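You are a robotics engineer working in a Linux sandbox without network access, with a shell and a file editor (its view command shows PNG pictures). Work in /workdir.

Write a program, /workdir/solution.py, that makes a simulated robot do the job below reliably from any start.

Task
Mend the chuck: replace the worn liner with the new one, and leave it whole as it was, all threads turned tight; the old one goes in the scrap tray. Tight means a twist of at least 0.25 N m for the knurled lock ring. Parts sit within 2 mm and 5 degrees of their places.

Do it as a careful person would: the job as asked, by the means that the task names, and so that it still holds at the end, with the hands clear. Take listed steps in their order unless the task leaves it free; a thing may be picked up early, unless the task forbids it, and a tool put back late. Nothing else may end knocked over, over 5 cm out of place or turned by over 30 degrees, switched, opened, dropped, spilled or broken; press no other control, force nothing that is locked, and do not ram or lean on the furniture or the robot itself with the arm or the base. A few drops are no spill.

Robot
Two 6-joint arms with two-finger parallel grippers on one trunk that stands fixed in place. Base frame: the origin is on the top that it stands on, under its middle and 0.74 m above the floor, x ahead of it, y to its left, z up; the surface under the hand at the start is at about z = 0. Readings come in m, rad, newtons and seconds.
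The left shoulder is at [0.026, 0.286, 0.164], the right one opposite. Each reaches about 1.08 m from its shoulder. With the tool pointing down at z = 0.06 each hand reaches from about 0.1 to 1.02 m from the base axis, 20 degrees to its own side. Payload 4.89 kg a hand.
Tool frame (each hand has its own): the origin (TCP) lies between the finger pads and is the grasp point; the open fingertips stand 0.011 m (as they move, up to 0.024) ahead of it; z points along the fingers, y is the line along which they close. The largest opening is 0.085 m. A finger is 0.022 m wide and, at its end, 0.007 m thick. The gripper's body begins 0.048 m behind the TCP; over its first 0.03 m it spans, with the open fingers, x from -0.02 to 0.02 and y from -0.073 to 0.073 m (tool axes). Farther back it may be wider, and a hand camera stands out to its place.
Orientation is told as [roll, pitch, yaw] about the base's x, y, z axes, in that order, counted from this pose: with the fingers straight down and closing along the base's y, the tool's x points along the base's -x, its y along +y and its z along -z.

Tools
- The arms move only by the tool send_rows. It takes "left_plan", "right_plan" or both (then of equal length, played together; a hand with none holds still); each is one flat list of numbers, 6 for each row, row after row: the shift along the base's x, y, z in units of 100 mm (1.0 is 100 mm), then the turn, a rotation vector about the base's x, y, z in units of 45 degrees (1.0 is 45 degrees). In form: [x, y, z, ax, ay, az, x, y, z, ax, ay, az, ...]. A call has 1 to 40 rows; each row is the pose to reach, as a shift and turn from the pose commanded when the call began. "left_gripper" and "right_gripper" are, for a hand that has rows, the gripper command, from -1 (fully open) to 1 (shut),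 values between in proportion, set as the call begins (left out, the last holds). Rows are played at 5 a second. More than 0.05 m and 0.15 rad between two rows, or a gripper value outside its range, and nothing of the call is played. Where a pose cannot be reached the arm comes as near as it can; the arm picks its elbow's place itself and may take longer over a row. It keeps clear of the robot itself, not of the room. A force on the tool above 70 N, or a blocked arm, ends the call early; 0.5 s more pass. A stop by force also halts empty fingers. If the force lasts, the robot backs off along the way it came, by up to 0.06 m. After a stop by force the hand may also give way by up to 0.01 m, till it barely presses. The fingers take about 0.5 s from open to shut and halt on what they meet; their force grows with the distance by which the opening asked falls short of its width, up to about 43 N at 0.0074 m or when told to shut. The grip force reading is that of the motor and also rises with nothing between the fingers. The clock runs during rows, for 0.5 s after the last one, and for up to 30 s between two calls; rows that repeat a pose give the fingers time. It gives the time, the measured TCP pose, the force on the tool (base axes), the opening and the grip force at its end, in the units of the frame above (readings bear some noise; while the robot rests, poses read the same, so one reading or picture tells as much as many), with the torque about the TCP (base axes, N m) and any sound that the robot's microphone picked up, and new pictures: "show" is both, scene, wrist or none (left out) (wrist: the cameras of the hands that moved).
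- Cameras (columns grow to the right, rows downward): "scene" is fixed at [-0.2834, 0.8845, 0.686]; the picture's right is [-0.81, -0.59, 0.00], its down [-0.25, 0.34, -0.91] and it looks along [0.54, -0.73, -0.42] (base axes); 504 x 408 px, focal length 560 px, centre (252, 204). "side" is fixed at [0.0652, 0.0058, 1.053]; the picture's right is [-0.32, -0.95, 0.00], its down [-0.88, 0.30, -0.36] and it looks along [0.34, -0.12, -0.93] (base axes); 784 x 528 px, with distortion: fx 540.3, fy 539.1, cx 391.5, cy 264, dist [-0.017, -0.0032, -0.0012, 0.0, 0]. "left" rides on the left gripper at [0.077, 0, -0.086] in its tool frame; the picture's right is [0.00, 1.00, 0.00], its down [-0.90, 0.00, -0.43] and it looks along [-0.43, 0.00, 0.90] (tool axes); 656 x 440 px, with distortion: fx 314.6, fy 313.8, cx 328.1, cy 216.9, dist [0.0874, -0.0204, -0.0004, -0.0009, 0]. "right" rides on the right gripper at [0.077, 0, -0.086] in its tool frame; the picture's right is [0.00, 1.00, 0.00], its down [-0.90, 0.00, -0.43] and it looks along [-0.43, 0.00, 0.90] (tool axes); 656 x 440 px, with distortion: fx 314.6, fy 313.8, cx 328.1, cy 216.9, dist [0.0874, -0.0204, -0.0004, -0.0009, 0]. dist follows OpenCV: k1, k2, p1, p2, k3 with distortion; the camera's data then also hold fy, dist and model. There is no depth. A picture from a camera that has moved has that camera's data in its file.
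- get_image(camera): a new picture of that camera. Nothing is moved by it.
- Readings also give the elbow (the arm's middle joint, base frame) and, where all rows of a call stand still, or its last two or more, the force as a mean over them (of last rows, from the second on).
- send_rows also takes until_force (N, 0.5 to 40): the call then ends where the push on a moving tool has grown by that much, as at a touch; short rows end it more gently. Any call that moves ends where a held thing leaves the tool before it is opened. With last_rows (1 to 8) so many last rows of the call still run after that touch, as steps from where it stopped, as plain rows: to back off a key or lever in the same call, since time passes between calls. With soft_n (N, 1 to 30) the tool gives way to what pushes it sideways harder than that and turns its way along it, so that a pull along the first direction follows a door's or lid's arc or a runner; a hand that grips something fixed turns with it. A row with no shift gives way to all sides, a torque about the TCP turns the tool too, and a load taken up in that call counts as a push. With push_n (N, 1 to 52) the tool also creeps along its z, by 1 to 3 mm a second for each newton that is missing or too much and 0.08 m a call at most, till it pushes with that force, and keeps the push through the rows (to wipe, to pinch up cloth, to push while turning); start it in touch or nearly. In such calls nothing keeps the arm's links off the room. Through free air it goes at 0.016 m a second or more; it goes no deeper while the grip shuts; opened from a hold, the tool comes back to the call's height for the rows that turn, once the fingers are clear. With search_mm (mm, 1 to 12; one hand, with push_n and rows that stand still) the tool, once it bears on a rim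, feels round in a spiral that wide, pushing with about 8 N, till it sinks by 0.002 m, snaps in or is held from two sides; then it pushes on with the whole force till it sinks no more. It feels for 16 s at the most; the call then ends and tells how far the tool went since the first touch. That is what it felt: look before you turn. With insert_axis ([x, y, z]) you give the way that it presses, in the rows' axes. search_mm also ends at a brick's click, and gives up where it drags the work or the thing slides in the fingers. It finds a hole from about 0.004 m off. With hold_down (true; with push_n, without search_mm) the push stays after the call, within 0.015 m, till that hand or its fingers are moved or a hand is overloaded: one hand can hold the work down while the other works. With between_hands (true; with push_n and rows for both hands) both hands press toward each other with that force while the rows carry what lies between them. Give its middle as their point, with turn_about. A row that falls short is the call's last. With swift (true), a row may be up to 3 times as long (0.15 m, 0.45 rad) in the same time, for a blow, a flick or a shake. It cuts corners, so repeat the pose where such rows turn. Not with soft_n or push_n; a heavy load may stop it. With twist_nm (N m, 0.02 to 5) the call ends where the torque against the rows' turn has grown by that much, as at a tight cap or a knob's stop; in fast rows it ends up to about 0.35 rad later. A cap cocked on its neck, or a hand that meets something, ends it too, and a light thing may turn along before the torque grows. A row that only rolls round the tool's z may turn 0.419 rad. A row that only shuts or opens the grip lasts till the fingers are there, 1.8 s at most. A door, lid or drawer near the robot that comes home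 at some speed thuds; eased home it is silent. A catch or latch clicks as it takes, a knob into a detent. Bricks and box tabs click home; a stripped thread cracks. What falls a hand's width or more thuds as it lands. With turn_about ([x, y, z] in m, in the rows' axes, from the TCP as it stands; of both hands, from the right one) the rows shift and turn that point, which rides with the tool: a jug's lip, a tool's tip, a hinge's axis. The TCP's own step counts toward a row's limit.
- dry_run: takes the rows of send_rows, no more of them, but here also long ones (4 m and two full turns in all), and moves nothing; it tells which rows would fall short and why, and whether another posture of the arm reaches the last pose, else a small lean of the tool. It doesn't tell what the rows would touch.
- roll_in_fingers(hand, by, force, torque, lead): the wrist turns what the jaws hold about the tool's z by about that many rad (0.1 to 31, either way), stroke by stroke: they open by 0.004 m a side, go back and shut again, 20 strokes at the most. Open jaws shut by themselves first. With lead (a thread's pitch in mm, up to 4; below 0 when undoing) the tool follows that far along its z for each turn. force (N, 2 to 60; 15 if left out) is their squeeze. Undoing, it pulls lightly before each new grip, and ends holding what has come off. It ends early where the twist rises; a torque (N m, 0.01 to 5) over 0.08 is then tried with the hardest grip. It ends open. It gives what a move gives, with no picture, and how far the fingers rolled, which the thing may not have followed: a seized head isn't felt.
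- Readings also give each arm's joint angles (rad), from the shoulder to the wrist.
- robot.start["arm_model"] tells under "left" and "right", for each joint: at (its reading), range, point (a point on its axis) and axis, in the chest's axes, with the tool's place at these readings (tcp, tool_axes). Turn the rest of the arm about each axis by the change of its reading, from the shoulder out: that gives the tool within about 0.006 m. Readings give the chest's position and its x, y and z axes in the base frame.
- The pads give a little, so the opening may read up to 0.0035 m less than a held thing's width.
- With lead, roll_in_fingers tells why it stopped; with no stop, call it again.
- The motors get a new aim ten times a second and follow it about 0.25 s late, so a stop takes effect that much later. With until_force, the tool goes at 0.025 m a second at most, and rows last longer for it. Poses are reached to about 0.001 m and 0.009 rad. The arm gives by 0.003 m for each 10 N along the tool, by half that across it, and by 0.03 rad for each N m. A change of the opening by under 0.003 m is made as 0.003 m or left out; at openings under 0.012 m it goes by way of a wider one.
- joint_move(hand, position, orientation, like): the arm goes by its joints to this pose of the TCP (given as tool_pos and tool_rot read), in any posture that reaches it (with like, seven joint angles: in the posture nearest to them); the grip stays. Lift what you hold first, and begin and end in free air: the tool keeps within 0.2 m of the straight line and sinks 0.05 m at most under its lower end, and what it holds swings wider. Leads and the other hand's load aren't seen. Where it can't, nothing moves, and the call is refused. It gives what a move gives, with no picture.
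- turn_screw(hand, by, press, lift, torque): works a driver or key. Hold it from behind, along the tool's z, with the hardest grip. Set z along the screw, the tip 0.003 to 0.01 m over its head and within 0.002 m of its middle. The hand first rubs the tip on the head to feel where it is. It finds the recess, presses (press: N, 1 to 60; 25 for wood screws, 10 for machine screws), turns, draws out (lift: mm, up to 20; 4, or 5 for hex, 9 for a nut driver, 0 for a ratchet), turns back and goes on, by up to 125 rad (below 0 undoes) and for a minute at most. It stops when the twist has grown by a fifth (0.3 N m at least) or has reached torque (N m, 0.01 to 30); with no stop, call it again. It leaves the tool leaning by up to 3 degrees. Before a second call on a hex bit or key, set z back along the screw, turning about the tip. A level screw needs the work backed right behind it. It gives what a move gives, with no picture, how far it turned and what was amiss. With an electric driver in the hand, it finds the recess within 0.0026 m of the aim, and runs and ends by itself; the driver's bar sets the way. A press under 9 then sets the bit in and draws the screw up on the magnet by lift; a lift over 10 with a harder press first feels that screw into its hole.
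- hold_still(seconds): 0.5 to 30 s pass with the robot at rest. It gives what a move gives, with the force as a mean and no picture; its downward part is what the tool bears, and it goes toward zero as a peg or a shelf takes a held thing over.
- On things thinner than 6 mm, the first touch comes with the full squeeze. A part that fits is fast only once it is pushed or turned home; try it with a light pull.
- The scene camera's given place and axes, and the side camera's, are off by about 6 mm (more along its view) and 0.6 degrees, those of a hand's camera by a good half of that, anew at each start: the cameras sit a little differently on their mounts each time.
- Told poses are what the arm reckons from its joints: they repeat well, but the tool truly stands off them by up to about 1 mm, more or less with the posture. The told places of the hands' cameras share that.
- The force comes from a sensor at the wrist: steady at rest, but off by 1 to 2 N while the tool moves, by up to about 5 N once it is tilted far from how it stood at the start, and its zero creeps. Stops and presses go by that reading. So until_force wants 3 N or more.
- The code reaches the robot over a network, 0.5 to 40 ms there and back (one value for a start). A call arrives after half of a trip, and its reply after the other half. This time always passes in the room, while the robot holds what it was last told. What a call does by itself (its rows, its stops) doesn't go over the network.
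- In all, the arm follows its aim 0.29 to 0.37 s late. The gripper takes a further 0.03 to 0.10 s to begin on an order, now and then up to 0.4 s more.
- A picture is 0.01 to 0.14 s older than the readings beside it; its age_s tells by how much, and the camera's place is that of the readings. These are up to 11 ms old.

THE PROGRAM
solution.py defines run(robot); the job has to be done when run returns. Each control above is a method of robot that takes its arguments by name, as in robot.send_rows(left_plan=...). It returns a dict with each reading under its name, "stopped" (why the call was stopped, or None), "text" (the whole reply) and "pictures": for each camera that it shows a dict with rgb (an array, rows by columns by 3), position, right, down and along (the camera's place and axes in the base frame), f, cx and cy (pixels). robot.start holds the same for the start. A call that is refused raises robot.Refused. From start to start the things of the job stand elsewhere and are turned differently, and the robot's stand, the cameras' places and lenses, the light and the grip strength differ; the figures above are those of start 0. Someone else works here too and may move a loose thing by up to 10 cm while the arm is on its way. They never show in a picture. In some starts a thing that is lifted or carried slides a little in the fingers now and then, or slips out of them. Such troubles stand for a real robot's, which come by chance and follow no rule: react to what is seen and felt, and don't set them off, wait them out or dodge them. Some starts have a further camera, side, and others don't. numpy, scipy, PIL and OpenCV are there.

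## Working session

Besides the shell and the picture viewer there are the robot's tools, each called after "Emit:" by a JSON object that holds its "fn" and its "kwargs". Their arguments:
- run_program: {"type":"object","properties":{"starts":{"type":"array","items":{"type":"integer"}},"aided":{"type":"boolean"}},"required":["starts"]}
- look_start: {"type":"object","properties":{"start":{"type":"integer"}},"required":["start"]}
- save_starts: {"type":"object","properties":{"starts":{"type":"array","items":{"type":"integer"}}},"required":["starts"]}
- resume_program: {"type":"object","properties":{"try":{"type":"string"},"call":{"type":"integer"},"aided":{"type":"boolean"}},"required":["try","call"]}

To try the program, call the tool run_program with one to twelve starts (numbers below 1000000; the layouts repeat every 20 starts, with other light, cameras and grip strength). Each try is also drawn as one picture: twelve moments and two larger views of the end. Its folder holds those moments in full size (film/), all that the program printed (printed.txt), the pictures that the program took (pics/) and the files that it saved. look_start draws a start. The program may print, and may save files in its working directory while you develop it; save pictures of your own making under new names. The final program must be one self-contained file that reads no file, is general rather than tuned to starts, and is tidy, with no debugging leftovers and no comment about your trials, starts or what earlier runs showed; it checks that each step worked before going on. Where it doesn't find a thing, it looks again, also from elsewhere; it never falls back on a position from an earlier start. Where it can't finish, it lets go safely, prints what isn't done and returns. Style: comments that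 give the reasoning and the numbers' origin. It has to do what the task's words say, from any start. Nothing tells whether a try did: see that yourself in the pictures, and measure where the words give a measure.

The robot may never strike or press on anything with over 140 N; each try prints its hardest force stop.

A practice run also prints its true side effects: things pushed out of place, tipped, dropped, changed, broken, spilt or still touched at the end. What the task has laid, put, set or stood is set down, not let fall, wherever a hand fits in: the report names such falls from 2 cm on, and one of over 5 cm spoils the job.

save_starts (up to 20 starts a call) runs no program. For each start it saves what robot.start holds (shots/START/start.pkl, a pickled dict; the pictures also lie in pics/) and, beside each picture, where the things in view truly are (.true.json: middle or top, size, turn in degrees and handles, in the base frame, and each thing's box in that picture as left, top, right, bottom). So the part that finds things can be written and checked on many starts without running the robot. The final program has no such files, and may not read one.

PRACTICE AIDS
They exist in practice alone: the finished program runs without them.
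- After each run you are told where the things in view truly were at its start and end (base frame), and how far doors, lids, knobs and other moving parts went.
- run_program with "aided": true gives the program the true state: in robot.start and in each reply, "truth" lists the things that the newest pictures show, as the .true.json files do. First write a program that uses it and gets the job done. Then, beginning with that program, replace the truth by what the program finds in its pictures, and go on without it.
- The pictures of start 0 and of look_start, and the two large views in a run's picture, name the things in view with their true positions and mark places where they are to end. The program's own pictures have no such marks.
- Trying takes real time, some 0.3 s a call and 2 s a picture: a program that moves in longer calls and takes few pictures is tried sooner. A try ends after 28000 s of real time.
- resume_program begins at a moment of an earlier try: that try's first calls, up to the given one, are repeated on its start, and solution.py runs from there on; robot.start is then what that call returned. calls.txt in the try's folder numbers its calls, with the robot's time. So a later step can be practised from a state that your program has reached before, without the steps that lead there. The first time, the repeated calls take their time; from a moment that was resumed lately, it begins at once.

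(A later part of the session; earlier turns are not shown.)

```bash
cd /workdir; ls; wc -l src/*; cat runs/066_start29/log.txt | head -300
```

```text
__pycache__
an.py
cal.pkl
cal2.pkl
ck.py
ck2.py
crop.py
cstat.py
e1.py
e10.py
e11.py
e12.py
e2.py
e3.py
e4.py
e5.py
e6.py
e7.py
e8.py
e9.py
ev.py
f1.py
f2.py
f3.py
f4.py
f5.py
f6.py
f7.py
fe.py
fit_collar.png
fit_new.png
fit_ring.png
fit_worn.png
g.png
g0.png
g1.png
g1.py
g2.png
g2.py
grid.py
ins.py
lg.sh
lib0.py
lib1.py
m_left.png
m_right.png
m_scene.png
m_side.png
mk.sh
mkx.sh
mont.py
o1.txt
o2.txt
op.py
pgrid.py
pics
rd.py
runs
sab.py
shots
sol.py
solution.py
src
start0
summ.py
t1.py
t2.py
tk.py
tr.py
v0.py
  286 src/a_see.py
   78 src/b_room.py
  233 src/c_plan.py
  580 src/d_job.py
    9 src/x1.py
   22 src/x2.py
   27 src/x3.py
   32 src/xlib.py
   92 src/z_dbg.py
 1359 total
   0.0 #0  > survey
  16.6 #10    > calibrate
  36.7 #18    < calibrate None [ 0.0002 -0.0006 -0.0041  0.0038  0.0023  0.0012] [0.3604 0.1005 0.    ]
  36.7 #18    > change_hands
  44.4 #20    < change_hands None 
  52.5 #26    > calibrate
  71.6 #34    < calibrate None [-0.0024 -0.0015 -0.0015 -0.0027  0.003   0.0021] [0.3598 0.1004 0.    ]
  71.6 #34    tray shot1 Pose([ 0.4226 -0.1266  0.    ] tilt 0.0 m 0.80)
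  71.6 #34    tray shot2 Pose([ 0.4228 -0.1224  0.    ] tilt 0.0 m 1.00)
  71.6 #34    tray shot3 Pose([ 0.4215 -0.1234  0.    ] tilt 0.0 m 0.83)
  71.6 #34    tray shot8 Pose([ 0.4199 -0.1231  0.    ] tilt 0.0 m 0.98)
  71.6 #34    tray shot9 Pose([ 0.4211 -0.1236  0.    ] tilt 0.0 m 1.00)
  71.6 #34  < survey None 
  71.6 #34  > bring lock ring aside
  71.6 #34    > locate lock ring
  71.6 #34      > inspect lock ring [0.3598 0.1004 0.075 ] [0. 0. 1.]
  71.6 #34        > go_above [0.3598 0.1004 0.075 ]
  71.6 #34          > choose
  71.6 #35          < choose [0.3598 0.1004 0.185  0.     0.     0.    ] 
  74.7 #36        < go_above True 
  74.7 #37        tray shot15 Pose([ 0.4215 -0.1223  0.    ] tilt 0.0 m 0.68)
  74.7 #37        > choose
  74.7 #38        < choose [ 0.3607  0.1707  0.1847  0.     -0.002  -0.003 ] 
  76.6 #40        fit [shot15,shot16] lock ring Pose([0.3605 0.1007 0.0739] tilt 1.2 m 0.84) line 0.84 cover 0.88 ERR [ 0.5  0.7 -1.1] true tilt 0
  76.6 #40      < inspect Pose([0.3605 0.1007 0.0739] tilt 1.2 m 0.84) 
  76.6 #40    < locate Pose([0.3605 0.1007 0.0739] tilt 1.2 m 0.84) 
  76.6 #40    > lies_right lock ring Pose([0.3605 0.1007 0.0739] tilt 1.2 m 0.84) aside
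  76.6 #40    < lies_right False 
  76.6 #40    > unscrew Pose([0.3605 0.1007 0.0739] tilt 1.2 m 0.84)
  76.6 #40      > straddle Pose([0.3605 0.1007 0.0739] tilt 1.2 m 0.84)
  84.0 #43        move left [0.3598 0.1004 0.0819 0.     0.     0.    ] -> [ 0.3603  0.1005  0.0816  0.     -0.002  -0.003 ] F [0. 0. 0.] True  
  84.0 #43      < straddle True 
  84.0 #43      > roll -26 1.0
  87.4 #47        rolled -14.661 6 [0.3602, 0.0994, 0.0863] [-0.004, 0.003, 2.089] None
 156.4 #47      < roll  
 156.4 #47      > roll -26 1.0
 159.7 #51        rolled -6.283 3 [0.36, 0.0998, 0.0937] [0.005, 0.002, 2.079] None
 192.9 #51      < roll it has come off its thread and is still held 
 192.9 #51      > lift lock ring Pose([0.3598 0.1004 0.0857] tilt 0.0 m 0.00)
 195.1 #52        move left [0.36   0.0998 0.1237 0.005  0.002  2.079 ] -> [0.36   0.1001 0.1238 0.005  0.002  2.079 ] F [-0.2 -0.1 -1.8] True  
 195.1 #52        > check_hold
 195.1 #53          fit [shot17] lock ring Pose([0.3599 0.1001 0.1161] tilt 0.5 m 0.79) line 0.79 cover 0.95 ERR [-0.1  0.1 -0.9] true tilt 0
 195.1 #53        < check_hold True hold [ 0.0001  0.0001 -0.0077] lean -0.007
 195.1 #53      < lift True 
 195.1 #53    < unscrew None 
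 195.1 #53    > deliver aside
 195.1 #53      > lay _ 0.3
 195.1 #53        > choose
 195.1 #54        < choose [0.2199 0.0449 0.0229 0.     0.     0.    ] 
 197.5 #55        move left [0.2199 0.0449 0.1391 0.     0.     0.    ] -> [ 0.3212  0.0848  0.1388 -0.002   0.002   1.497 ] F [0.5 0.7 0.1] False stopped in row 6 (left hand): the held thing left the tool; the commanded pose is now the measured o 
 197.5 #55        > check_hold
 200.5 #57        < check_hold False hold [ 0.0001  0.0001 -0.0077] lean -0.007
 200.5 #57      < lay False 
 200.5 #57    < deliver None 
 200.5 #57    > locate lock ring
 200.5 #57      > inspect lock ring [0.3212 0.0849 0.015 ] [0. 0. 1.]
 200.5 #57        > go_above [0.3212 0.0849 0.015 ]
 200.5 #57          > choose
 200.5 #58          < choose [0.3212 0.0849 0.125  0.     0.     0.    ] 
 204.6 #59        < go_above True 
 204.6 #60        > choose
 204.6 #61        < choose [ 0.3207  0.1546  0.1251 -0.002   0.002   0.005 ] 
 206.5 #63        > go_above [ 0.3479 -0.1209  0.015 ]
 206.5 #63          > change_hands
 212.7 #65          < change_hands None 
 218.1 #66          > choose
 218.1 #67          < choose [ 0.3479 -0.1209  0.125   0.      0.      0.    ] 
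 220.9 #68        < go_above True 
 220.9 #69        tray shot20 Pose([ 0.4222 -0.1253  0.    ] tilt 0.0 m 0.74)
 220.9 #69        > choose
 220.9 #70        < choose [ 0.3482 -0.191   0.1248 -0.002   0.002   0.002 ] 
 222.8 #72        fit [shot20,shot21] lock ring Pose([ 0.344  -0.1333  0.0272] tilt 89.9 m 0.85) line 0.85 cover 0.95 ERR [ 1.   0.7 -0.8] true tilt 90
 222.8 #72      < inspect Pose([ 0.344  -0.1333  0.0272] tilt 89.9 m 0.85) 
 222.8 #72    < locate Pose([ 0.344  -0.1333  0.0272] tilt 89.9 m 0.85) 
 222.8 #72    > lies_right lock ring Pose([ 0.344  -0.1333  0.0272] tilt 89.9 m 0.85) aside
 222.8 #72    < lies_right False 
 222.8 #72    > pick lock ring Pose([ 0.344  -0.1333  0.0272] tilt 89.9 m 0.85)
 225.3 #73      > choose
 225.3 #73      < choose None 
 225.3 #73      > change_hands
 234.0 #75      < change_hands None 
 234.0 #75    < pick None 
 234.0 #75    > locate lock ring
 234.0 #75      > inspect lock ring [ 0.344  -0.1333  0.0272] [0.7365 0.6764 0.0013]
 234.0 #75        > go_above [ 0.344  -0.1333  0.0272]
 234.0 #75          > change_hands
 235.6 #76          < change_hands None 
 240.9 #77          > choose
 240.9 #78          < choose [ 0.344  -0.1333  0.1372  0.      0.      0.    ] 
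 243.8 #79        < go_above True 
 243.8 #80        tray shot22 Pose([ 0.4226 -0.1254  0.    ] tilt 0.0 m 0.75)
 243.8 #80        > choose
 243.8 #81        < choose [ 0.3441 -0.0629  0.137  -0.004   0.002   0.002 ] 
 245.7 #83        fit [shot22,shot23] lock ring Pose([ 0.3445 -0.1332  0.027 ] tilt 90.2 m 0.86) line 0.86 cover 0.94 ERR [ 1.5  0.8 -1. ] true tilt 90
 245.7 #83      < inspect Pose([ 0.3445 -0.1332  0.027 ] tilt 90.2 m 0.86) 
 245.7 #83    < locate Pose([ 0.3445 -0.1332  0.027 ] tilt 90.2 m 0.86) 
 245.7 #83    > lies_right lock ring Pose([ 0.3445 -0.1332  0.027 ] tilt 90.2 m 0.86) aside
 245.7 #83    < lies_right False 
 245.7 #83    > pick lock ring Pose([ 0.3445 -0.1332  0.027 ] tilt 90.2 m 0.86)
 248.0 #84      > choose
 248.0 #84      < choose None 
 248.0 #84      > change_hands
 256.1 #86      < change_hands None 
 256.1 #86    < pick None 
 256.1 #86    > locate lock ring
 256.1 #86      > inspect lock ring [ 0.3445 -0.1332  0.027 ] [ 0.7445  0.6676 -0.0035]
 256.1 #86        > go_above [ 0.3445 -0.1332  0.027 ]
 256.1 #86          > change_hands
 257.6 #87          < change_hands None 
 263.0 #88          > choose
 263.0 #89          < choose [ 0.3445 -0.1332  0.137   0.      0.      0.    ] 
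 265.9 #90        < go_above True 
 265.9 #91        tray shot24 Pose([ 0.4225 -0.1254  0.    ] tilt 0.0 m 0.75)
 265.9 #91        > choose
 265.9 #92        < choose [ 0.344  -0.0632  0.137  -0.002  -0.003   0.002 ] 
 267.8 #94        fit [shot24,shot25] lock ring Pose([ 0.3443 -0.1332  0.0275] tilt 90.1 m 0.88) line 0.88 cover 0.94 ERR [ 1.3  0.8 -0.5] true tilt 90
 267.8 #94      < inspect Pose([ 0.3443 -0.1332  0.0275] tilt 90.1 m 0.88) 
 267.8 #94    < locate Pose([ 0.3443 -0.1332  0.0275] tilt 90.1 m 0.88) 
 267.8 #94    > lies_right lock ring Pose([ 0.3443 -0.1332  0.0275] tilt 90.1 m 0.88) aside
 267.8 #94    < lies_right False 
 267.8 #94    > pick lock ring Pose([ 0.3443 -0.1332  0.0275] tilt 90.1 m 0.88)
 270.1 #95      > choose
 270.1 #95      < choose None 
 270.1 #95      > change_hands
 278.1 #97      < change_hands None 
 278.1 #97    < pick None 
 278.1 #97    > locate lock ring
 278.1 #97      > inspect lock ring [ 0.3443 -0.1332  0.0275] [ 0.7403  0.6723 -0.0009]
 278.1 #97        > go_above [ 0.3443 -0.1332  0.0275]
 278.1 #97          > change_hands
 279.7 #98          < change_hands None 
 285.1 #99          > choose
 285.1 #100          < choose [ 0.3443 -0.1332  0.1375  0.      0.     -0.8   ] 
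 288.1 #101        < go_above True 
 288.1 #102        tray shot26 Pose([ 0.422  -0.1247  0.    ] tilt 0.0 m 0.59)
 288.1 #102        > choose
 288.1 #103        < choose [ 0.3948 -0.0847  0.1376  0.      0.002  -0.805 ] 
 290.1 #105        fit [shot26,shot27] lock ring Pose([ 0.3442 -0.1341  0.027 ] tilt 89.4 m 0.67) line 0.67 cover 0.94 ERR [ 1.2 -0.1 -1. ] true tilt 90
 290.1 #105      < inspect Pose([ 0.3442 -0.1341  0.027 ] tilt 90.6 m 0.67) 
 290.1 #105    < locate Pose([ 0.3442 -0.1341  0.027 ] tilt 90.6 m 0.67) 
 290.1 #105    > lies_right lock ring Pose([ 0.3442 -0.1341  0.027 ] tilt 90.6 m 0.67) aside
 290.1 #105    < lies_right False 
 290.1 #105    > pick lock ring Pose([ 0.3442 -0.1341  0.027 ] tilt 90.6 m 0.67)
 292.6 #106      > choose
 292.6 #106      < choose None 
 292.6 #106      > change_hands
 301.1 #108      < change_hands None 
 301.1 #108    < pick None 
 301.1 #108    > locate lock ring
 301.1 #108      > inspect lock ring [ 0.3442 -0.1341  0.027 ] [ 0.7447  0.6673 -0.0101]
 301.1 #108        > go_above [ 0.3442 -0.1341  0.027 ]
 301.1 #108          > change_hands
 302.7 #109          < change_hands None 
 308.0 #110          > choose
 308.0 #111          < choose [ 0.3442 -0.1341  0.137   0.      0.      0.    ] 
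 310.9 #112        < go_above True 
 310.9 #113        tray shot28 Pose([ 0.4224 -0.1255  0.    ] tilt 0.0 m 0.72)
 310.9 #113        > choose
 310.9 #114        < choose [ 0.345  -0.064   0.1372  0.005   0.     -0.007 ] 
 312.8 #116        fit [shot28,shot29] lock ring Pose([ 0.3444 -0.1332  0.0271] tilt 90.2 m 0.86) line 0.86 cover 0.95 ERR [ 1.4  0.8 -0.9] true tilt 90
 312.8 #116      < inspect Pose([ 0.3444 -0.1332  0.0271] tilt 90.2 m 0.86) 
 312.8 #116    < locate Pose([ 0.3444 -0.1332  0.0271] tilt 90.2 m 0.86) 
 312.8 #116    > lies_right lock ring Pose([ 0.3444 -0.1332  0.0271] tilt 90.2 m 0.86) aside
 312.8 #116    < lies_right False 
 312.8 #116    > pick lock ring Pose([ 0.3444 -0.1332  0.0271] tilt 90.2 m 0.86)
 315.1 #117      > choose
 315.1 #117      < choose None 
 315.1 #117      > change_hands
 323.1 #119      < change_hands None 
 323.1 #119    < pick None 
 323.1 #119    > locate lock ring
 323.1 #119      > inspect lock ring [ 0.3444 -0.1332  0.0271] [ 0.7425  0.6698 -0.0036]
 323.1 #119        > go_above [ 0.3444 -0.1332  0.0271]
 323.1 #119          > change_hands
 324.7 #120          < change_hands None 
 330.0 #121          > choose
 330.0 #122          < choose [ 0.3444 -0.1332  0.1371  0.      0.      0.    ] 
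 332.9 #123        < go_above True 
 332.9 #124        tray shot30 Pose([ 0.4225 -0.1254  0.    ] tilt 0.0 m 0.75)
 332.9 #124        > choose
 332.9 #125        < choose [ 0.3446 -0.0633  0.1381  0.002   0.004   0.    ] 
 334.8 #127        fit [shot30,shot31] lock ring Pose([ 0.3444 -0.1331  0.0272] tilt 90.4 m 0.87) line 0.87 cover 0.95 ERR [ 1.4  0.9 -0.8] true tilt 90
 334.8 #127      < inspect Pose([ 0.3444 -0.1331  0.0272] tilt 90.4 m 0.87) 
 334.8 #127    < locate Pose([ 0.3444 -0.1331  0.0272] tilt 90.4 m 0.87) 
 334.8 #127    > lies_right lock ring Pose([ 0.3444 -0.1331  0.0272] tilt 90.4 m 0.87) aside
 334.8 #127    < lies_right False 
 334.8 #127    > pick lock ring Pose([ 0.3444 -0.1331  0.0272] tilt 90.4 m 0.87)
 337.1 #128      > choose
 337.1 #128      < choose None 
 337.1 #128      > change_hands
 345.1 #130      < change_hands None 
 345.1 #130    < pick None 
 345.1 #130    > locate lock ring
 345.1 #130      > inspect lock ring [ 0.3444 -0.1331  0.0272] [ 0.7432  0.669  -0.0076]
 345.1 #130        > go_above [ 0.3444 -0.1331  0.0272]
 345.1 #130          > change_hands
 346.7 #131          < change_hands None 
 352.1 #132          > choose
 352.1 #133          < choose [ 0.3444 -0.1331  0.1372  0.      0.     -0.8   ] 
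 355.1 #134        < go_above True 
 355.1 #135        tray shot32 Pose([ 0.4222 -0.1248  0.    ] tilt 0.0 m 0.58)
 355.1 #135        > choose
 355.1 #136        < choose [ 0.3948 -0.0843  0.1369 -0.005  -0.002  -0.801 ] 
 357.0 #138        fit [shot32,shot33] lock ring Pose([ 0.3442 -0.1342  0.0272] tilt 89.3 m 0.68) line 0.68 cover 0.93 ERR [ 1.2 -0.2 -0.8] true tilt 90
 357.0 #138      < inspect Pose([ 0.3442 -0.1342  0.0272] tilt 90.7 m 0.68) 
 357.0 #138    < locate Pose([ 0.3442 -0.1342  0.0272] tilt 90.7 m 0.68) 
 357.0 #138    > lies_right lock ring Pose([ 0.3442 -0.1342  0.0272] tilt 90.7 m 0.68) aside
 357.0 #138    < lies_right False 
 357.0 #138    > pick lock ring Pose([ 0.3442 -0.1342  0.0272] tilt 90.7 m 0.68)
 359.4 #139      > choose
 359.4 #139      < choose None 
 359.4 #139      > change_hands
 367.9 #141      < change_hands None 
 367.9 #141    < pick None 
 367.9 #141    > locate lock ring
 367.9 #141      > inspect lock ring [ 0.3442 -0.1342  0.0272] [ 0.7422  0.6701 -0.0115]
 367.9 #141        > go_above [ 0.3442 -0.1342  0.0272]
 367.9 #141          > change_hands
 369.4 #142          < change_hands None 
 374.8 #143          > choose
 374.8 #144          < choose [ 0.3442 -0.1342  0.1372  0.      0.     -0.8   ] 
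 377.9 #145        < go_above True 
 377.9 #146        tray shot34 Pose([ 0.4222 -0.1249  0.    ] tilt 0.0 m 0.57)
 377.9 #146        > choose
 377.9 #147        < choose [ 0.3934 -0.0854  0.1372  0.     -0.002  -0.799 ] 
 379.8 #149        fit [shot34,shot35] lock ring Pose([ 0.3441 -0.134   0.0273] tilt 89.5 m 0.66) line 0.66 cover 0.93 ERR [ 1.1  0.  -0.7] true tilt 90
 379.8 #149      < inspect Pose([ 0.3441 -0.134   0.0273] tilt 90.5 m 0.66) 
 379.8 #149    < locate Pose([ 0.3441 -0.134   0.0273] tilt 90.5 m 0.66) 
 379.8 #149    > lies_right lock ring Pose([ 0.3441 -0.134   0.0273] tilt 90.5 m 0.66) aside
 379.8 #149    < lies_right False 
 379.8 #149    > pick lock ring Pose([ 0.3441 -0.134   0.0273] tilt 90.5 m 0.66)
 382.3 #150      > choose
 382.3 #150      < choose None 
 382.3 #150      > change_hands
 390.8 #152      < change_hands None 
 390.8 #152    < pick None 
 390.8 #152    > locate lock ring
 390.8 #152      > inspect lock ring [ 0.3441 -0.134   0.0273] [ 0.7414  0.671  -0.0091]
 390.8 #152        > go_above [ 0.3441 -0.134   0.0273]
 390.8 #152          > change_hands
 392.3 #153          < change_hands None 
 397.7 #154          > choose
 397.7 #155          < choose [ 0.3441 -0.134   0.1373  0.      0.      1.6   ] 
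 402.0 #156        < go_above True 
 402.0 #157        tray shot36 Pose([ 0.4226 -0.1268  0.    ] tilt 0.0 m 0.71)
 402.0 #157        > choose
 402.0 #158        < choose [ 0.274  -0.1359  0.1373  0.004   0.      1.595 ] 
 403.9 #160        fit [shot36,shot37] lock ring Pose([ 0.3435 -0.1324  0.0269] tilt 89.8 m 0.87) line 0.87 cover 0.93 ERR [ 0.5  1.6 -1.1] true tilt 90
 403.9 #160      < inspect Pose([ 0.3435 -0.1324  0.0269] tilt 89.8 m 0.87) 
 403.9 #160    < locate Pose([ 0.3435 -0.1324  0.0269] tilt 89.8 m 0.87) 
 403.9 #160    > lies_right lock ring Pose([ 0.3435 -0.1324  0.0269] tilt 89.8 m 0.87) aside
 403.9 #160    < lies_right False 
 403.9 #160    > pick lock ring Pose([ 0.3435 -0.1324  0.0269] tilt 89.8 m 0.87)
 406.2 #161      > choose
 406.2 #161      < choose None 
 406.2 #161      > change_hands
 415.9 #163      < change_hands None 
 415.9 #163    < pick None 
 415.9 #163    > locate lock ring
 415.9 #163      > inspect lock ring [ 0.3435 -0.1324  0.0269] [0.7442 0.6679 0.0038]
 415.9 #163        > go_above [ 0.3435 -0.1324  0.0269]
 415.9 #163          > change_hands
 417.4 #164          < change_hands None 
 422.8 #165          > choose
 422.8 #166          < choose [ 0.3435 -0.1324  0.1369  0.      0.      0.8   ] 
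 425.9 #167        < go_above True 
 425.9 #168        tray shot38 Pose([ 0.4222 -0.1254  0.    ] tilt 0.0 m 0.57)
 425.9 #168        > choose
 425.9 #169        < choose [ 0.2933 -0.0839  0.137   0.      0.002   0.801 ] 
 427.8 #171        fit [shot38,shot39] lock ring Pose([ 0.344  -0.1327  0.0275] tilt 89.6 m 0.90) line 0.90 cover 0.94 ERR [ 1.   1.3 -0.5] true tilt 90
 427.8 #171      < inspect Pose([ 0.344  -0.1327  0.0275] tilt 89.6 m 0.90) 
 427.8 #171    < locate Pose([ 0.344  -0.1327  0.0275] tilt 89.6 m 0.90) 
 427.8 #171    > lies_right lock ring Pose([ 0.344  -0.1327  0.0275] tilt 89.6 m 0.90) aside
 427.8 #171    < lies_right False 
 427.8 #171    > pick lock ring Pose([ 0.344  -0.1327  0.0275] tilt 89.6 m 0.90)
 430.3 #172      > choose
 430.3 #172      < choose None 
 430.3 #172      > change_hands
 438.8 #174      < change_hands None 
 438.8 #174    < pick None 
 438.8 #174    > locate lock ring
 438.8 #174      > inspect lock ring [ 0.344  -0.1327  0.0275] [0.7385 0.6742 0.0063]
 438.8 #174        > go_above [ 0.344  -0.1327  0.0275]
 438.8 #174          > change_hands
 440.3 #175          < change_hands None 
 445.7 #176          > choose
 445.7 #177          < choose [ 0.344  -0.1327  0.1375  0.      0.      0.    ] 
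 448.6 #178        < go_above True 
 448.6 #179        tray shot40 Pose([ 0.4224 -0.1253  0.    ] tilt 0.0 m 0.76)
 448.6 #179        > choose
 448.6 #180        < choose [ 0.3443 -0.0627  0.1379  0.002  -0.002  -0.002 ] 
 450.5 #182        fit [shot40,shot41] lock ring Pose([ 0.3445 -0.1331  0.0271] tilt 90.1 m 0.87) line 0.87 cover 0.95 ERR [ 1.5  0.9 -0.9] true tilt 90
 450.5 #182      < inspect Pose([ 0.3445 -0.1331  0.0271] tilt 90.1 m 0.87) 
 450.5 #182    < locate Pose([ 0.3445 -0.1331  0.0271] tilt 90.1 m 0.87) 
 450.5 #182    > lies_right lock ring Pose([ 0.3445 -0.1331  0.0271] tilt 90.1 m 0.87) aside
 450.5 #182    < lies_right False 
 450.5 #182    > pick lock ring Pose([ 0.3445 -0.1331  0.0271] tilt 90.1 m 0.87)
 452.9 #183      > choose
 452.9 #183      < choose None 
 452.9 #183      > change_hands
```

```bash
cd /workdir; cat src/d_job.py
```

```text
# ---------------------------------------------------------------- the job

YAWS = np.arange(-7, 8) * 0.4
LEAN_MIN, LEAN_MAX = -0.45, 1.1
LEANS = (0.0, 0.3, -0.3, 0.45, -0.45)
LOOK_DISTANCE = 0.11
APPROACH = 0.045
HOVER = 0.03
TOUCH = 4
SURVEY = (((0.30, 0.25, 0.40), 0.3), ((0.40, 0.0, 0.40), 0.3), ((0.22, 0.1, 0.38), 0.44))
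FARTHER = (((0.30, -0.05, 0.40), 0.0), ((0.50, -0.05, 0.40), 0.3), ((0.50, 0.25, 0.40), 0.3),
           ((0.42, 0.45, 0.40), 0.44))
ORIENTATIONS = [turn(UP * way) @ turn([0, tilt, 0])
                for tilt, ways in ((0, 1), (np.pi, 1), (0.6, 4), (np.pi / 2, 8))
                for way in np.arange(ways) * 2 * np.pi / ways]
NUDGES = np.array([[0, 0, 0], [0, 0, 0], [1, 0, 0], [-1, 0, 0], [0, 1, 0], [0, -1, 0]]) * 0.001
ATTEMPTS = 14
TWIST, LAST_TWIST = 0.45, 0.75
PITCH = 2.0
THREAD = 26
SWING = 2.7
BACK_OFF = 3.0
PRESS = 0.005
FIRM = 0.049
ASIDE, IN_TRAY, ON_CHUCK = "aside", "in the scrap tray", "on the chuck"


def wide_for(part):
    return 2 * part.radius + 0.016


def lowest_tcp(floor, opening, pitch):
    """The TCP's height at which a corner of the fingertips, 0.022 m wide, touches the floor."""
    return floor + fingertips(opening) * np.cos(pitch) + 0.011 * abs(np.sin(pitch))


def lean_of(axis, pose):
    """The angle about the closing line from the hand's back direction to a part's axis."""
    ahead, _, back = axis @ hand_axes(pose)
    return np.arctan2(ahead, back)


def righting(part, lean):
    """The hand's pitch that stands a part, held at that lean, most nearly upright, and the tilt that remains."""
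    if part is WORN or abs(lean) < 0.03:   # scrap may lie any way up
        return 0.0, 0.0
    pitches = np.arange(LEAN_MIN, LEAN_MAX + 0.005, 0.01)
    tilts = np.arccos(np.cos(pitches + lean))
    return pitches[tilts.argmin()], tilts.min()


class Job:
    def __init__(self, robot):
        self.robot, self.hands, self.room = robot, Hands(robot), Room()
        self.chucks = {}     # the chuck's place as each arm reckons it
        self.held = None     # the part in the fingers,
        self.hold = None     # its middle in the hand's axes,
        self.lean = 0.0      # and its lean against the hand
        self.fallen = set()  # parts that slipped out and have not been set down since
        self.whim = 0.0      # how far chance may overrule the costs, so as not to repeat what has failed
        self.dice = np.random.default_rng(0)

    # ---- getting about

    def route(self, goal):
        """Up, across and down, just high enough to clear everything on the way."""
        start, end = self.hands.pose, goal.copy()
        start[2] = end[2] = max(start[2], end[2])
        columns, load, margin = self.room.columns(self.held), None, 0.015
        if self.held:
            load, margin = (*self.hold, 0.02), 0.025
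        count = 2 + int(np.linalg.norm((end - start)[:2]) / 0.02 + abs(end - start)[3:].max() / 0.3)
        balls = [self.hands.balls(pose, self.hands.opening, load) for pose in np.linspace(start, end, count)]
        lift = max(0, *(max(lift_needed(b, columns, margin), 0.05 - (b[:, 2] - b[:, 3]).min()) for b in balls))
        return [raised(start, lift), raised(end, lift), goal]

    def travel(self, goal):
        return self.hands.move(*self.route(goal))

    def go_over_chuck(self):
        return self.travel(aimed(self.room.chuck, 0.19))

    def go_home(self):
        if self.room.chuck is not None and self.hands.pose[2] < 0.3:
            self.go_over_chuck()
        self.travel(aimed((0.38, 0.5 * SIDES[self.hands.side], 0.38), 0))

    def change_hands(self):
        self.go_home()
        self.hands.side = "left" if self.hands.side == "right" else "right"
        self.room.chuck = self.chucks.get(self.hands.side, self.room.chuck)

    def choose(self, options, opening, part=None, at_chuck=False, way_in=lambda pose: pose):
        """The cheapest of the (cost, pose) options that is clear of all things and in reach, or None."""
        columns, clear = self.room.columns(part, at_chuck), []
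        for cost, pose in options:
            balls = np.vstack([self.hands.balls(p, opening) for p in (pose, way_in(pose))])
            if lift_needed(balls, columns, 0.002) <= 0:
                cramped = lift_needed(balls, columns, 0.012) > 0
                clear.append((cost + 0.5 * cramped + self.whim * self.dice.random(), pose))
        for _, pose in sorted(clear, key=lambda option: option[0]):
            path = self.hands.steps(self.route(way_in(pose)) + [pose], 0.08, 0.3)
            if all(self.room.over_bench(self.hands.balls(p, opening)) for p in path) and self.hands.reaches(path):
                return pose
        return None

    def go_above(self, point):
        """Bring a hand, for choice the one on that side, to where it sees the point well."""
        if not self.room.on_chuck(point) and point[1] * SIDES[self.hands.side] < -0.1:
            self.change_hands()
        options = [(0.2 * abs(yaw) + 3 * abs(lean), aimed(point, LOOK_DISTANCE, lean, yaw))
                   for yaw in YAWS[1::2] for lean in LEANS[:3]]
        for _ in SIDES:
            if np.linalg.norm((self.hands.pose[:3] - point)[:2]) > 0.12:
                self.go_over_chuck()
            pose = self.choose(options, self.hands.opening)
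            if pose is not None and self.travel(pose):
                return True
            self.change_hands()
        return False

    def overviews(self, views):
        """Pictures from high above the bench, by the hand at work."""
        for (x, y, z), lean in views:
            if self.room.chuck is not None and self.hands.pose[2] < 0.3:
                self.go_over_chuck()
            self.travel(aimed((x, y * SIDES[self.hands.side], z), 0, lean))
            yield self.hands.shot()

    def search(self):
        """Ever more overviews, in the end also from the other hand."""
        for _ in SIDES:
            yield from self.overviews(SURVEY + FARTHER)
            self.change_hands()

    # ---- finding things

    def survey(self):
        """Find the leaflet, the chuck and the free bench, and calibrate both cameras at the lock ring."""
        hands, room = self.hands, self.room
        for hands.side in SIDES:
            hands.move(raised(hands.pose, max(0, 0.38 - hands.pose[2])))
            self.go_home()
        shots = []
        for first in (True, False):
            own = list(self.overviews(SURVEY))
            if first and not self.sight_chuck(own):
                own += self.overviews(FARTHER)
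                if not self.sight_chuck(own):
                    raise Unfinished("I cannot find the chuck")
            self.calibrate()
            for shot in own:
                shot.remount(hands.mounts[hands.side])
            shots += own
            if first:
                self.change_hands()
        room.leaflet = fit_leaflet(shots)
        for shot in shots:
            self.notice_tray(shot)
        liner = self.sight(shots, NEW, NEW.half)
        if liner:
            room.parts[NEW] = liner
        room.map_bench(shots)
        for part in (COLLAR, WORN):
            room.parts[part] = Pose(room.seat(part), np.eye(3))

    def sight(self, shots, part, height):
        """The best match for the part standing upright at that height, or None."""
        poses = [fit([shot], part, [Pose(place, np.eye(3))], (0.01, 0.01, 0.002), (0.01, 0.01))
                 for shot in shots for place in spot(shot, part, height, self.room.lookalikes(part))]
        return max((pose for pose in poses if pose.match > 0.5), key=lambda pose: pose.match, default=None)

    def sight_chuck(self, shots):
        self.room.leaflet = fit_leaflet(shots)
        ring = self.sight(shots, RING, RING_TIGHT)
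        if ring:
            self.room.chuck, self.room.parts[RING] = ring.centre * [1, 1, 0], ring
        return ring is not None

    def calibrate(self):
        """Look at the ring from several sides, and then, knowing where it is, from between the fingers."""
        hands, room = self.hands, self.room
        for _ in range(3):
            shots = []
            for views in (((0.22, 0.0), (0.12, 1.2), (0.12, -2.4)), ((0.085, 0.0),)):
                for height, yaw in views:
                    self.travel(aimed(room.chuck, height, 0, yaw * SIDES[hands.side]))
                    shots.append(hands.shot())
                mount, ring, share = calibrate(shots, room.chuck + UP * RING_TIGHT)
                if share < 0.5:
                    break
                room.chuck, room.parts[RING] = ring * [1, 1, 0], Pose(ring, np.eye(3))
            else:
                hands.mounts[hands.side], self.chucks[hands.side] = mount, room.chuck
                return
        raise Unfinished("the pictures of the lock ring do not agree with each other")

    def notice_tray(self, shot):
        tray = fit_tray(shot, self.room.tray, self.room.lookalikes())
        seen = tray is not None and tray.match > 0.6
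        if seen:
            self.room.tray = tray
        return seen

    def notice(self, shot, but=None):
        """Keep up with the loose things in view, which someone else may have moved."""
        self.notice_tray(shot)
        for part, pose in self.room.parts.items():
            if part is not but and not self.room.on_chuck(pose.centre):
                seen = self.sight([shot], part, pose.centre[2])
                if seen and np.linalg.norm(seen.centre - pose.centre) < 0.15:
                    self.room.parts[part] = seen

    def locate_tray(self):
        def there():
            return self.go_above(self.room.tray.centre + UP * 0.05) and self.notice_tray(self.hands.shot())

        if not (self.room.tray and there()) and not any(self.notice_tray(s) and there() for s in self.search()):
            raise Unfinished("I cannot find the scrap tray")

    def inspect(self, part, guess, axis=UP):
        """The part's pose, from two pictures taken above the guess, or None if it is not there."""
        hands, room, doubts = self.hands, self.room, 0
        for side in (1, -1, 1, -1):
            if doubts == 2 or not self.go_above(guess):
                break
            shots = [hands.shot()]
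            self.notice(shots[0], part)
            sideways = np.concatenate([0.07 * hand_axes(hands.pose)[:, 1], np.zeros(3)])
            other = self.choose([(-side * way, hands.pose + way * sideways) for way in (1, -1)], hands.opening)
            self.travel(raised(hands.pose, 0.07) if other is None else other)
            shots.append(hands.shot())
            lines = []
            for shot in shots:
                places = spot(shot, part, guess[2], room.lookalikes(part))
                if places:
                    nearest = min(places, key=lambda place: np.linalg.norm(place - guess))
                    lines.append((shot.position, unit(nearest - shot.position)))
            centre = meeting_point(lines) if len(lines) == 2 else nearest if lines else guess.copy()
            centre[2] = np.clip(centre[2], part.half, 0.11)
            if np.linalg.norm(centre - guess) > 0.03:
                guess = centre
                continue
            guesses = [Pose(guess, np.eye(3))] + [Pose(centre, axes) for axes in ORIENTATIONS]
            pose = fit(shots, part, guesses, [0.008] * 3, (0.3, 0.3), room.rim(part))
            if pose.match > 0.4:
                # A liner is alike at both ends. So is any part that is seen from above lying on its side,
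                # so that it is taken to face the way it was last known to.
                if pose.axis[2] < 0 if part.soft else abs(pose.axis[2]) < 0.3 and pose.axis @ axis < -0.5:
                    pose.axes = pose.axes * [1, -1, -1]
                room.parts[part] = pose
                return pose
            doubts += 1 if lines else 2 - doubts
        return None

    def locate(self, part):
        """The part's pose: where it was last seen or, failing that, wherever a search turns it up."""
        last = self.room.parts.pop(part, None)
        pose = self.inspect(part, last.centre, last.axis) if last else None
        tried, shots = [], self.search()
        while pose is None:
            shot = next(shots, None)
            if shot is None:
                raise Unfinished(f"I cannot find the {part.name}")
            for place in spot(shot, part, part.half, self.room.lookalikes(part)):
                if pose is None and all(np.linalg.norm(place - other) > 0.02 for other in tried):
                    tried.append(place)
                    pose = self.inspect(part, place)
        return pose

    def still_there(self, part, pose):
        seen = fit([self.hands.shot()], part, [pose], [0.003] * 3, (0.02, 0.02), self.room.rim(part))
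        return seen.match > 0.35 and np.linalg.norm(seen.centre - pose.centre) < 0.004 * (1 + np.sin(pose.tilt))

    # ---- taking a part

    def grasps(self, part, pose):
        """Ways to take the part across its diameter, with their costs."""
        way = np.arctan2(pose.axis[1], pose.axis[0])
        yaws = [*YAWS, *(yaw for yaw in way + np.pi * np.arange(-2, 3) if abs(yaw) < 4 and pose.tilt > 0.15)]
        depth = min(part.depth, 0.012) if pose.tilt > 0.5 else part.depth
        floor = pose.centre[2] - standing(part, pose.tilt)
        if self.room.on_chuck(pose.centre) and part is not RING:
            floor = max(floor, BODY_TOP)
        for yaw, pitch, shallower in product(yaws, LEANS, (0, 0.003, 0.006)):
            grasp = aimed(pose.centre, depth, pitch, yaw)
            grasp[2] = max(grasp[2], lowest_tcp(floor + 0.002, 2 * part.radius, pitch)) + shallower
            lean, skew = lean_of(pose.axis, grasp), abs(pose.axis @ hand_axes(grasp)[:, 1])
            askew = righting(part, lean)[1]
            if skew < 0.15:   # the jaws bring a part square to them from that little
                yield 0.2 * abs(yaw) + abs(pitch) + 3 * askew + 2 * min(abs(lean), 0.5) + 200 * shallower, grasp

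    def pick(self, part, pose):
        hands = self.hands
        hands.grip(wide_for(part))
        grasp = self.choose(self.grasps(part, pose), wide_for(part), part, self.room.on_chuck(pose.centre),
                            lambda p: backed(p, APPROACH))
        if grasp is None:
            self.change_hands()
            return
        if not (self.travel(backed(grasp, APPROACH)) and self.still_there(part, pose)):
            return
        if hands.move(grasp, until_force=TOUCH + 1) and self.still_there(part, pose):
            hands.grip(part.squeeze)
            if self.lift(part, pose):
                return
        hands.grip(wide_for(part))
        hands.move(backed(hands.pose, APPROACH))

    def lift(self, part, pose):
        """Raise the part just gripped, without pulling hard. True if it came along."""
        hands = self.hands
        if not hands.holding:
            return False
        start = hands.pose
        self.held, self.lean = part, lean_of(pose.axis, start)
        self.hold = (pose.centre - start[:3]) @ hand_axes(start) * [1, 0, 1]
        del self.room.parts[part]
        for _ in range(3):
            free = hands.move(raised(start, HOVER), until_force=10)
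            if not self.check_hold() or free:
                return self.held is not None
        self.held, self.room.parts[part] = None, pose
        return False

    def check_hold(self, play=(0.005, 0.001, 0.008)):
        """Measure how the part sits in the fingers. If it has left them, note where to look for it."""
        hands, part = self.hands, self.held
        tcp, axes = hands.pose[:3], hand_axes(hands.pose)
        centre = tcp + axes @ self.hold
        if not hands.holding:
            centre[2] = part.seat if self.room.on_chuck(centre) else part.half
            self.held, self.room.parts[part] = None, Pose(centre, np.eye(3))
            self.fallen.add(part)
            hands.grip(wide_for(part))
            hands.move(raised(hands.pose, HOVER))
            return False
        squash = [1, min(1, hands.opening / 0.04) if part.soft else 1, 1]
        guesses = [Pose(centre - UP * slide, axes @ turn([0, self.lean + tip, 0]) * squash)
                   for slide, tip in ((0, 0), (0.008, 0), (0.016, 0), (-0.008, 0), (0.001, 0.3), (0.001, -0.3))]
        shot = hands.shot()
        pose = fit([shot], part, guesses, play, (0.02, 0.15), self.room.rim(part))
        if pose.match > 0.35:
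            self.hold, self.lean = (pose.centre - tcp) @ axes, lean_of(pose.axis, hands.pose)
        self.notice(shot)
        return True

    # ---- setting it down

    def resting(self, foot, pitch, yaw):
        """The tool pose at which the held part stands on that point, or a fingertip touches first."""
        part = self.held
        pose = aimed(foot + UP * standing(part, pitch + self.lean), 0, pitch, yaw)
        pose[:3] -= hand_axes(pose) @ self.hold
        floor = BODY_TOP if self.room.on_chuck(foot) and part is not RING else foot[2]
        pose[2] = max(pose[2], lowest_tcp(floor, self.hands.opening, pitch))
        return pose

    def lay(self, aim, slack):
        """Carry the held part to the point that aim() gives, and set it down within slack of upright."""
        hands, part, foot = self.hands, self.held, aim()
        at_chuck, lean = self.room.on_chuck(foot), self.lean
        best = righting(part, lean)[0]
        pitches = [best + d for d in np.arange(-5, 6) * 0.3 if abs(d) <= slack and LEAN_MIN <= best + d < LEAN_MAX + 0.01]
        options = [(0.2 * abs(yaw) + 3 * abs(pitch - best), self.resting(foot, pitch, yaw))
                   for yaw in YAWS for pitch in pitches if pitch < 0.5 or abs(yaw) < 1.7]
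        pose = self.choose(options, wide_for(part), part, at_chuck, lambda p: raised(p, HOVER))
        if pose is None:
            return False

        def as_planned():
            return self.check_hold() and abs(self.lean - lean) < 0.12 and np.linalg.norm(aim() - foot) < 0.006

        arrived = hands.move(*self.route(raised(pose, HOVER))[:2], step=0.025)
        if not (as_planned() and arrived):
            return False
        hands.move(raised(self.resting(foot, *pose[4:]), HOVER), until_force=TOUCH)
        for nudge in NUDGES if at_chuck else NUDGES[:1]:
            if not (self.held and as_planned()):
                break
            if self.lower(foot + nudge, *pose[4:]):
                self.release()
                return True
            hands.move(raised(hands.pose, HOVER), step=0.01)
        return False

    def lower(self, foot, pitch, yaw):
        """Feel the held part down onto that point. True if it was stopped at the right height."""
        hands, lean, pose = self.hands, self.lean, self.resting(foot, pitch, yaw)
        hands.settle(raised(pose, HOVER))
        hands.move(raised(pose, -0.005), until_force=TOUCH)
        if not self.check_hold(play=(0.0005, 0.0005, 0.002)):
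            return False
        if self.held is NEW and self.room.on_chuck(foot) and abs(self.lean - lean) > 0.1:
            # One side has caught on the bore's rim and the other has dipped in: the bore lies that way.
            pose[:3] += 0.0015 * np.sign(self.lean - lean) * hand_axes(pose)[:, 0]
            hands.move(raised(pose, hands.pose[2] - pose[2]))
            hands.move(raised(pose, -0.005), until_force=TOUCH)
        # The part may have slid in the fingers just before or just after it met the ground.
        return min(abs(hands.pose[2] - p[2]) for p in (pose, self.resting(foot, pitch, yaw))) < 0.004

    def release(self):
        hands, pose = self.hands, self.hands.pose
        axes = hand_axes(pose)
        self.room.parts[self.held] = Pose(pose[:3] + axes @ self.hold, axes @ turn([0, self.lean, 0]))
        hands.grip(wide_for(self.held))
        self.fallen.discard(self.held)
        self.held = None
        hands.move(raised(pose, APPROACH), step=0.015)

    def deliver(self, goal):
        """Set the held part down at its goal or, if it is not held well enough for that, on the bench."""
        room, part = self.room, self.held
        for _ in range(3):
            if self.held and goal == ON_CHUCK and abs(self.lean) < 0.15:
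                self.lay(lambda: room.seat(part) - UP * part.half, 0)
            elif self.held and goal == IN_TRAY:
                self.lay(lambda: room.tray.centre + UP * TRAY_FLOOR, np.pi)
        for slack, place in product((0.3, 0.3, np.pi), room.free_spots(part)):
            if self.held:
                self.lay(lambda: place, slack)
        if self.held:
            raise Unfinished(f"I find no place to set the {part.name} down")

    def lies_right(self, part, pose, goal):
        room = self.room
        above = pose.centre[2] - standing(part, pose.tilt)
        if goal == IN_TRAY:
            return room.in_tray(pose.centre) and above < TRAY_FLOOR + 0.01
        if goal == ASIDE:
            return pose.tilt < 0.1 and above < 0.004
        off = pose.centre + (pose.axis - UP) * part.half - room.seat(part)
        return pose.tilt < 0.15 and np.linalg.norm(off[:2]) < 0.0025 and -0.011 < off[2] < 0.0025

    def bring(self, part, goal):
        """Take the part to its goal, until a look shows that it lies there as it should."""
        for attempt in range(ATTEMPTS):
            self.whim = np.interp(attempt, (2, 7), (0, 1))
            pose = self.locate(part)
            fell_there = part in self.fallen and goal != ASIDE and attempt < ATTEMPTS // 2
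            if self.lies_right(part, pose, goal) and not fell_there:
                self.whim = 0.0
                return
            if part is RING and self.room.on_chuck(pose.centre) and pose.centre[2] < RING.seat + 0.002:
                self.unscrew(pose)
            else:
                self.pick(part, pose)
            if self.held:
                self.deliver(goal)
        raise Unfinished(f"I cannot get the {part.name} to lie {goal}")

    # ---- the thread

    def straddle(self, ring):
        """Set the open jaws round the ring, on the chuck's axis."""
        hands, pose = self.hands, aimed(self.room.chuck, ring.centre[2] + RING.depth)
        hands.grip(wide_for(RING))
        return self.travel(raised(pose, APPROACH)) and hands.move(pose, until_force=TOUCH + 1)

    def roll(self, angle, torque):
        """Turn the ring stroke by stroke, clockwise for an angle above zero. Gives why that ended."""
        hands = self.hands
        hands.settle(aimed(self.room.chuck, hands.pose[2], 0, hands.pose[5]))
        hands.reply = self.robot.roll_in_fingers(hand=hands.side, by=angle, force=40, torque=torque,
                                                 lead=np.sign(angle) * PITCH)
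        return hands.reply["stopped"] or ""

    def unscrew(self, ring):
        """Take the ring off the chuck, undoing as much of the thread as it is on."""
        hands = self.hands
        if self.straddle(ring):
            if ring.centre[2] > RING.seat - 0.002:
                hands.grip(RING.squeeze)
            for _ in range(5):
                if hands.holding:
                    if self.lift(RING, Pose(self.room.chuck + UP * (hands.pose[2] - RING.depth), np.eye(3))):
                        return
                    if not hands.holding:
                        break
                self.roll(-THREAD, 1.0)
        hands.grip(wide_for(RING))
        hands.move(raised(hands.pose, APPROACH))

    def tighten(self):
        """Screw the ring down. True once it has taken the twist and is seen to sit as low as it did before."""
        hands = self.hands
        for _ in range(3):
            stopped = self.straddle(self.room.parts[RING]) and any("twist" in self.roll(THREAD, TWIST) for _ in range(4))
            hands.grip(wide_for(RING))
            hands.move(raised(hands.pose, APPROACH))
            ring = self.locate(RING)
            if not self.lies_right(RING, ring, ON_CHUCK):
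                break
            if stopped and ring.centre[2] < RING_TIGHT + 0.0015:
                return True
        return False

    def regrip(self, wound):
        """Open round the mounted ring, and wind the wrist so far from the middle of its range."""
        hands = self.hands
        hands.grip(wide_for(RING))
        hands.settle(aimed(self.room.chuck, RING_TIGHT + RING.depth, 0, hands.unwound + wound))

    def run_down(self):
        """Back the ring off and run it down under a push. True if it stops where it stood before."""
        hands = self.hands
        self.regrip(-SWING)
        hands.grip(FIRM)
        hands.screw(np.linspace(0, BACK_OFF, 9)[1:], 0)
        stuck = abs(hands.read("torque")[2]) > 0.15
        self.regrip(SWING)
        hands.grip(FIRM)
        start = hands.pose[5]
        stopped = hands.screw(np.r_[0, 0, np.linspace(0, -2 * SWING, 37)], PRESS, twist_nm=0.4)
        gain = start - hands.pose[5] - BACK_OFF
        return "torque" in stopped and gain < 0.7 and (gain > -0.4 or stuck)

    def stack_is_whole(self):
        """Whether the collar's top and the new liner's inner wall show through the ring's bore."""
        self.go_over_chuck()
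        shot, chuck = self.hands.shot(), self.room.chuck
        return (shot.shows(COLLAR.colour, chuck + CIRCLE * 0.017 + UP * (COLLAR.seat + COLLAR.half)).mean() > 0.15
                and shot.shows(NEW.colour, chuck + CIRCLE * 0.014 + UP * NEW.seat).mean() > 0.15)

    # ---- all of it

    def take_apart(self):
        self.bring(RING, ASIDE)
        self.bring(COLLAR, ASIDE)

    def scrap(self):
        self.locate_tray()
        self.bring(WORN, IN_TRAY)

    def put_together(self):
        for attempt in range(3):
            if attempt:
                self.take_apart()
            for part in (NEW, COLLAR, RING):
                self.bring(part, ON_CHUCK)
            if self.stack_is_whole() and self.tighten():
                return
        raise Unfinished("the parts do not go together")

    def make_fast(self):
        if self.straddle(self.room.parts[RING]):
            self.run_down()
            for _ in range(4):
                if self.run_down():
                    break
            self.regrip(0)
            self.roll(3, LAST_TWIST)
        if not self.tighten():
            raise Unfinished("the lock ring does not take the twist")

    def finish(self):
        hands = self.hands
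        if self.held:
            hands.move(raised(hands.pose, -hands.pose[2]), until_force=TOUCH)
            self.release()
        elif hands.holding:
            hands.grip(wide_for(RING))
        self.go_home()


def run(robot):
    job = Job(robot)
    steps = [("find the chuck", job.survey), ("take it apart", job.take_apart), ("scrap the worn liner", job.scrap),
             ("put it together with the new liner", job.put_together), ("tighten the lock ring", job.make_fast),
             ("see that the worn liner is still in the scrap tray", job.scrap)]
    try:
        while steps:
            steps[0][1]()
            del steps[0]
        print("Done: the new liner is in, the lock ring is tight and the worn liner lies in the scrap tray.")
    except Exception as reason:   # whatever it was, the hand still has to let go safely
        print(f"Stopped: {reason}. Not done: {'; '.join(name for name, _ in steps)}.")
    job.finish()
```

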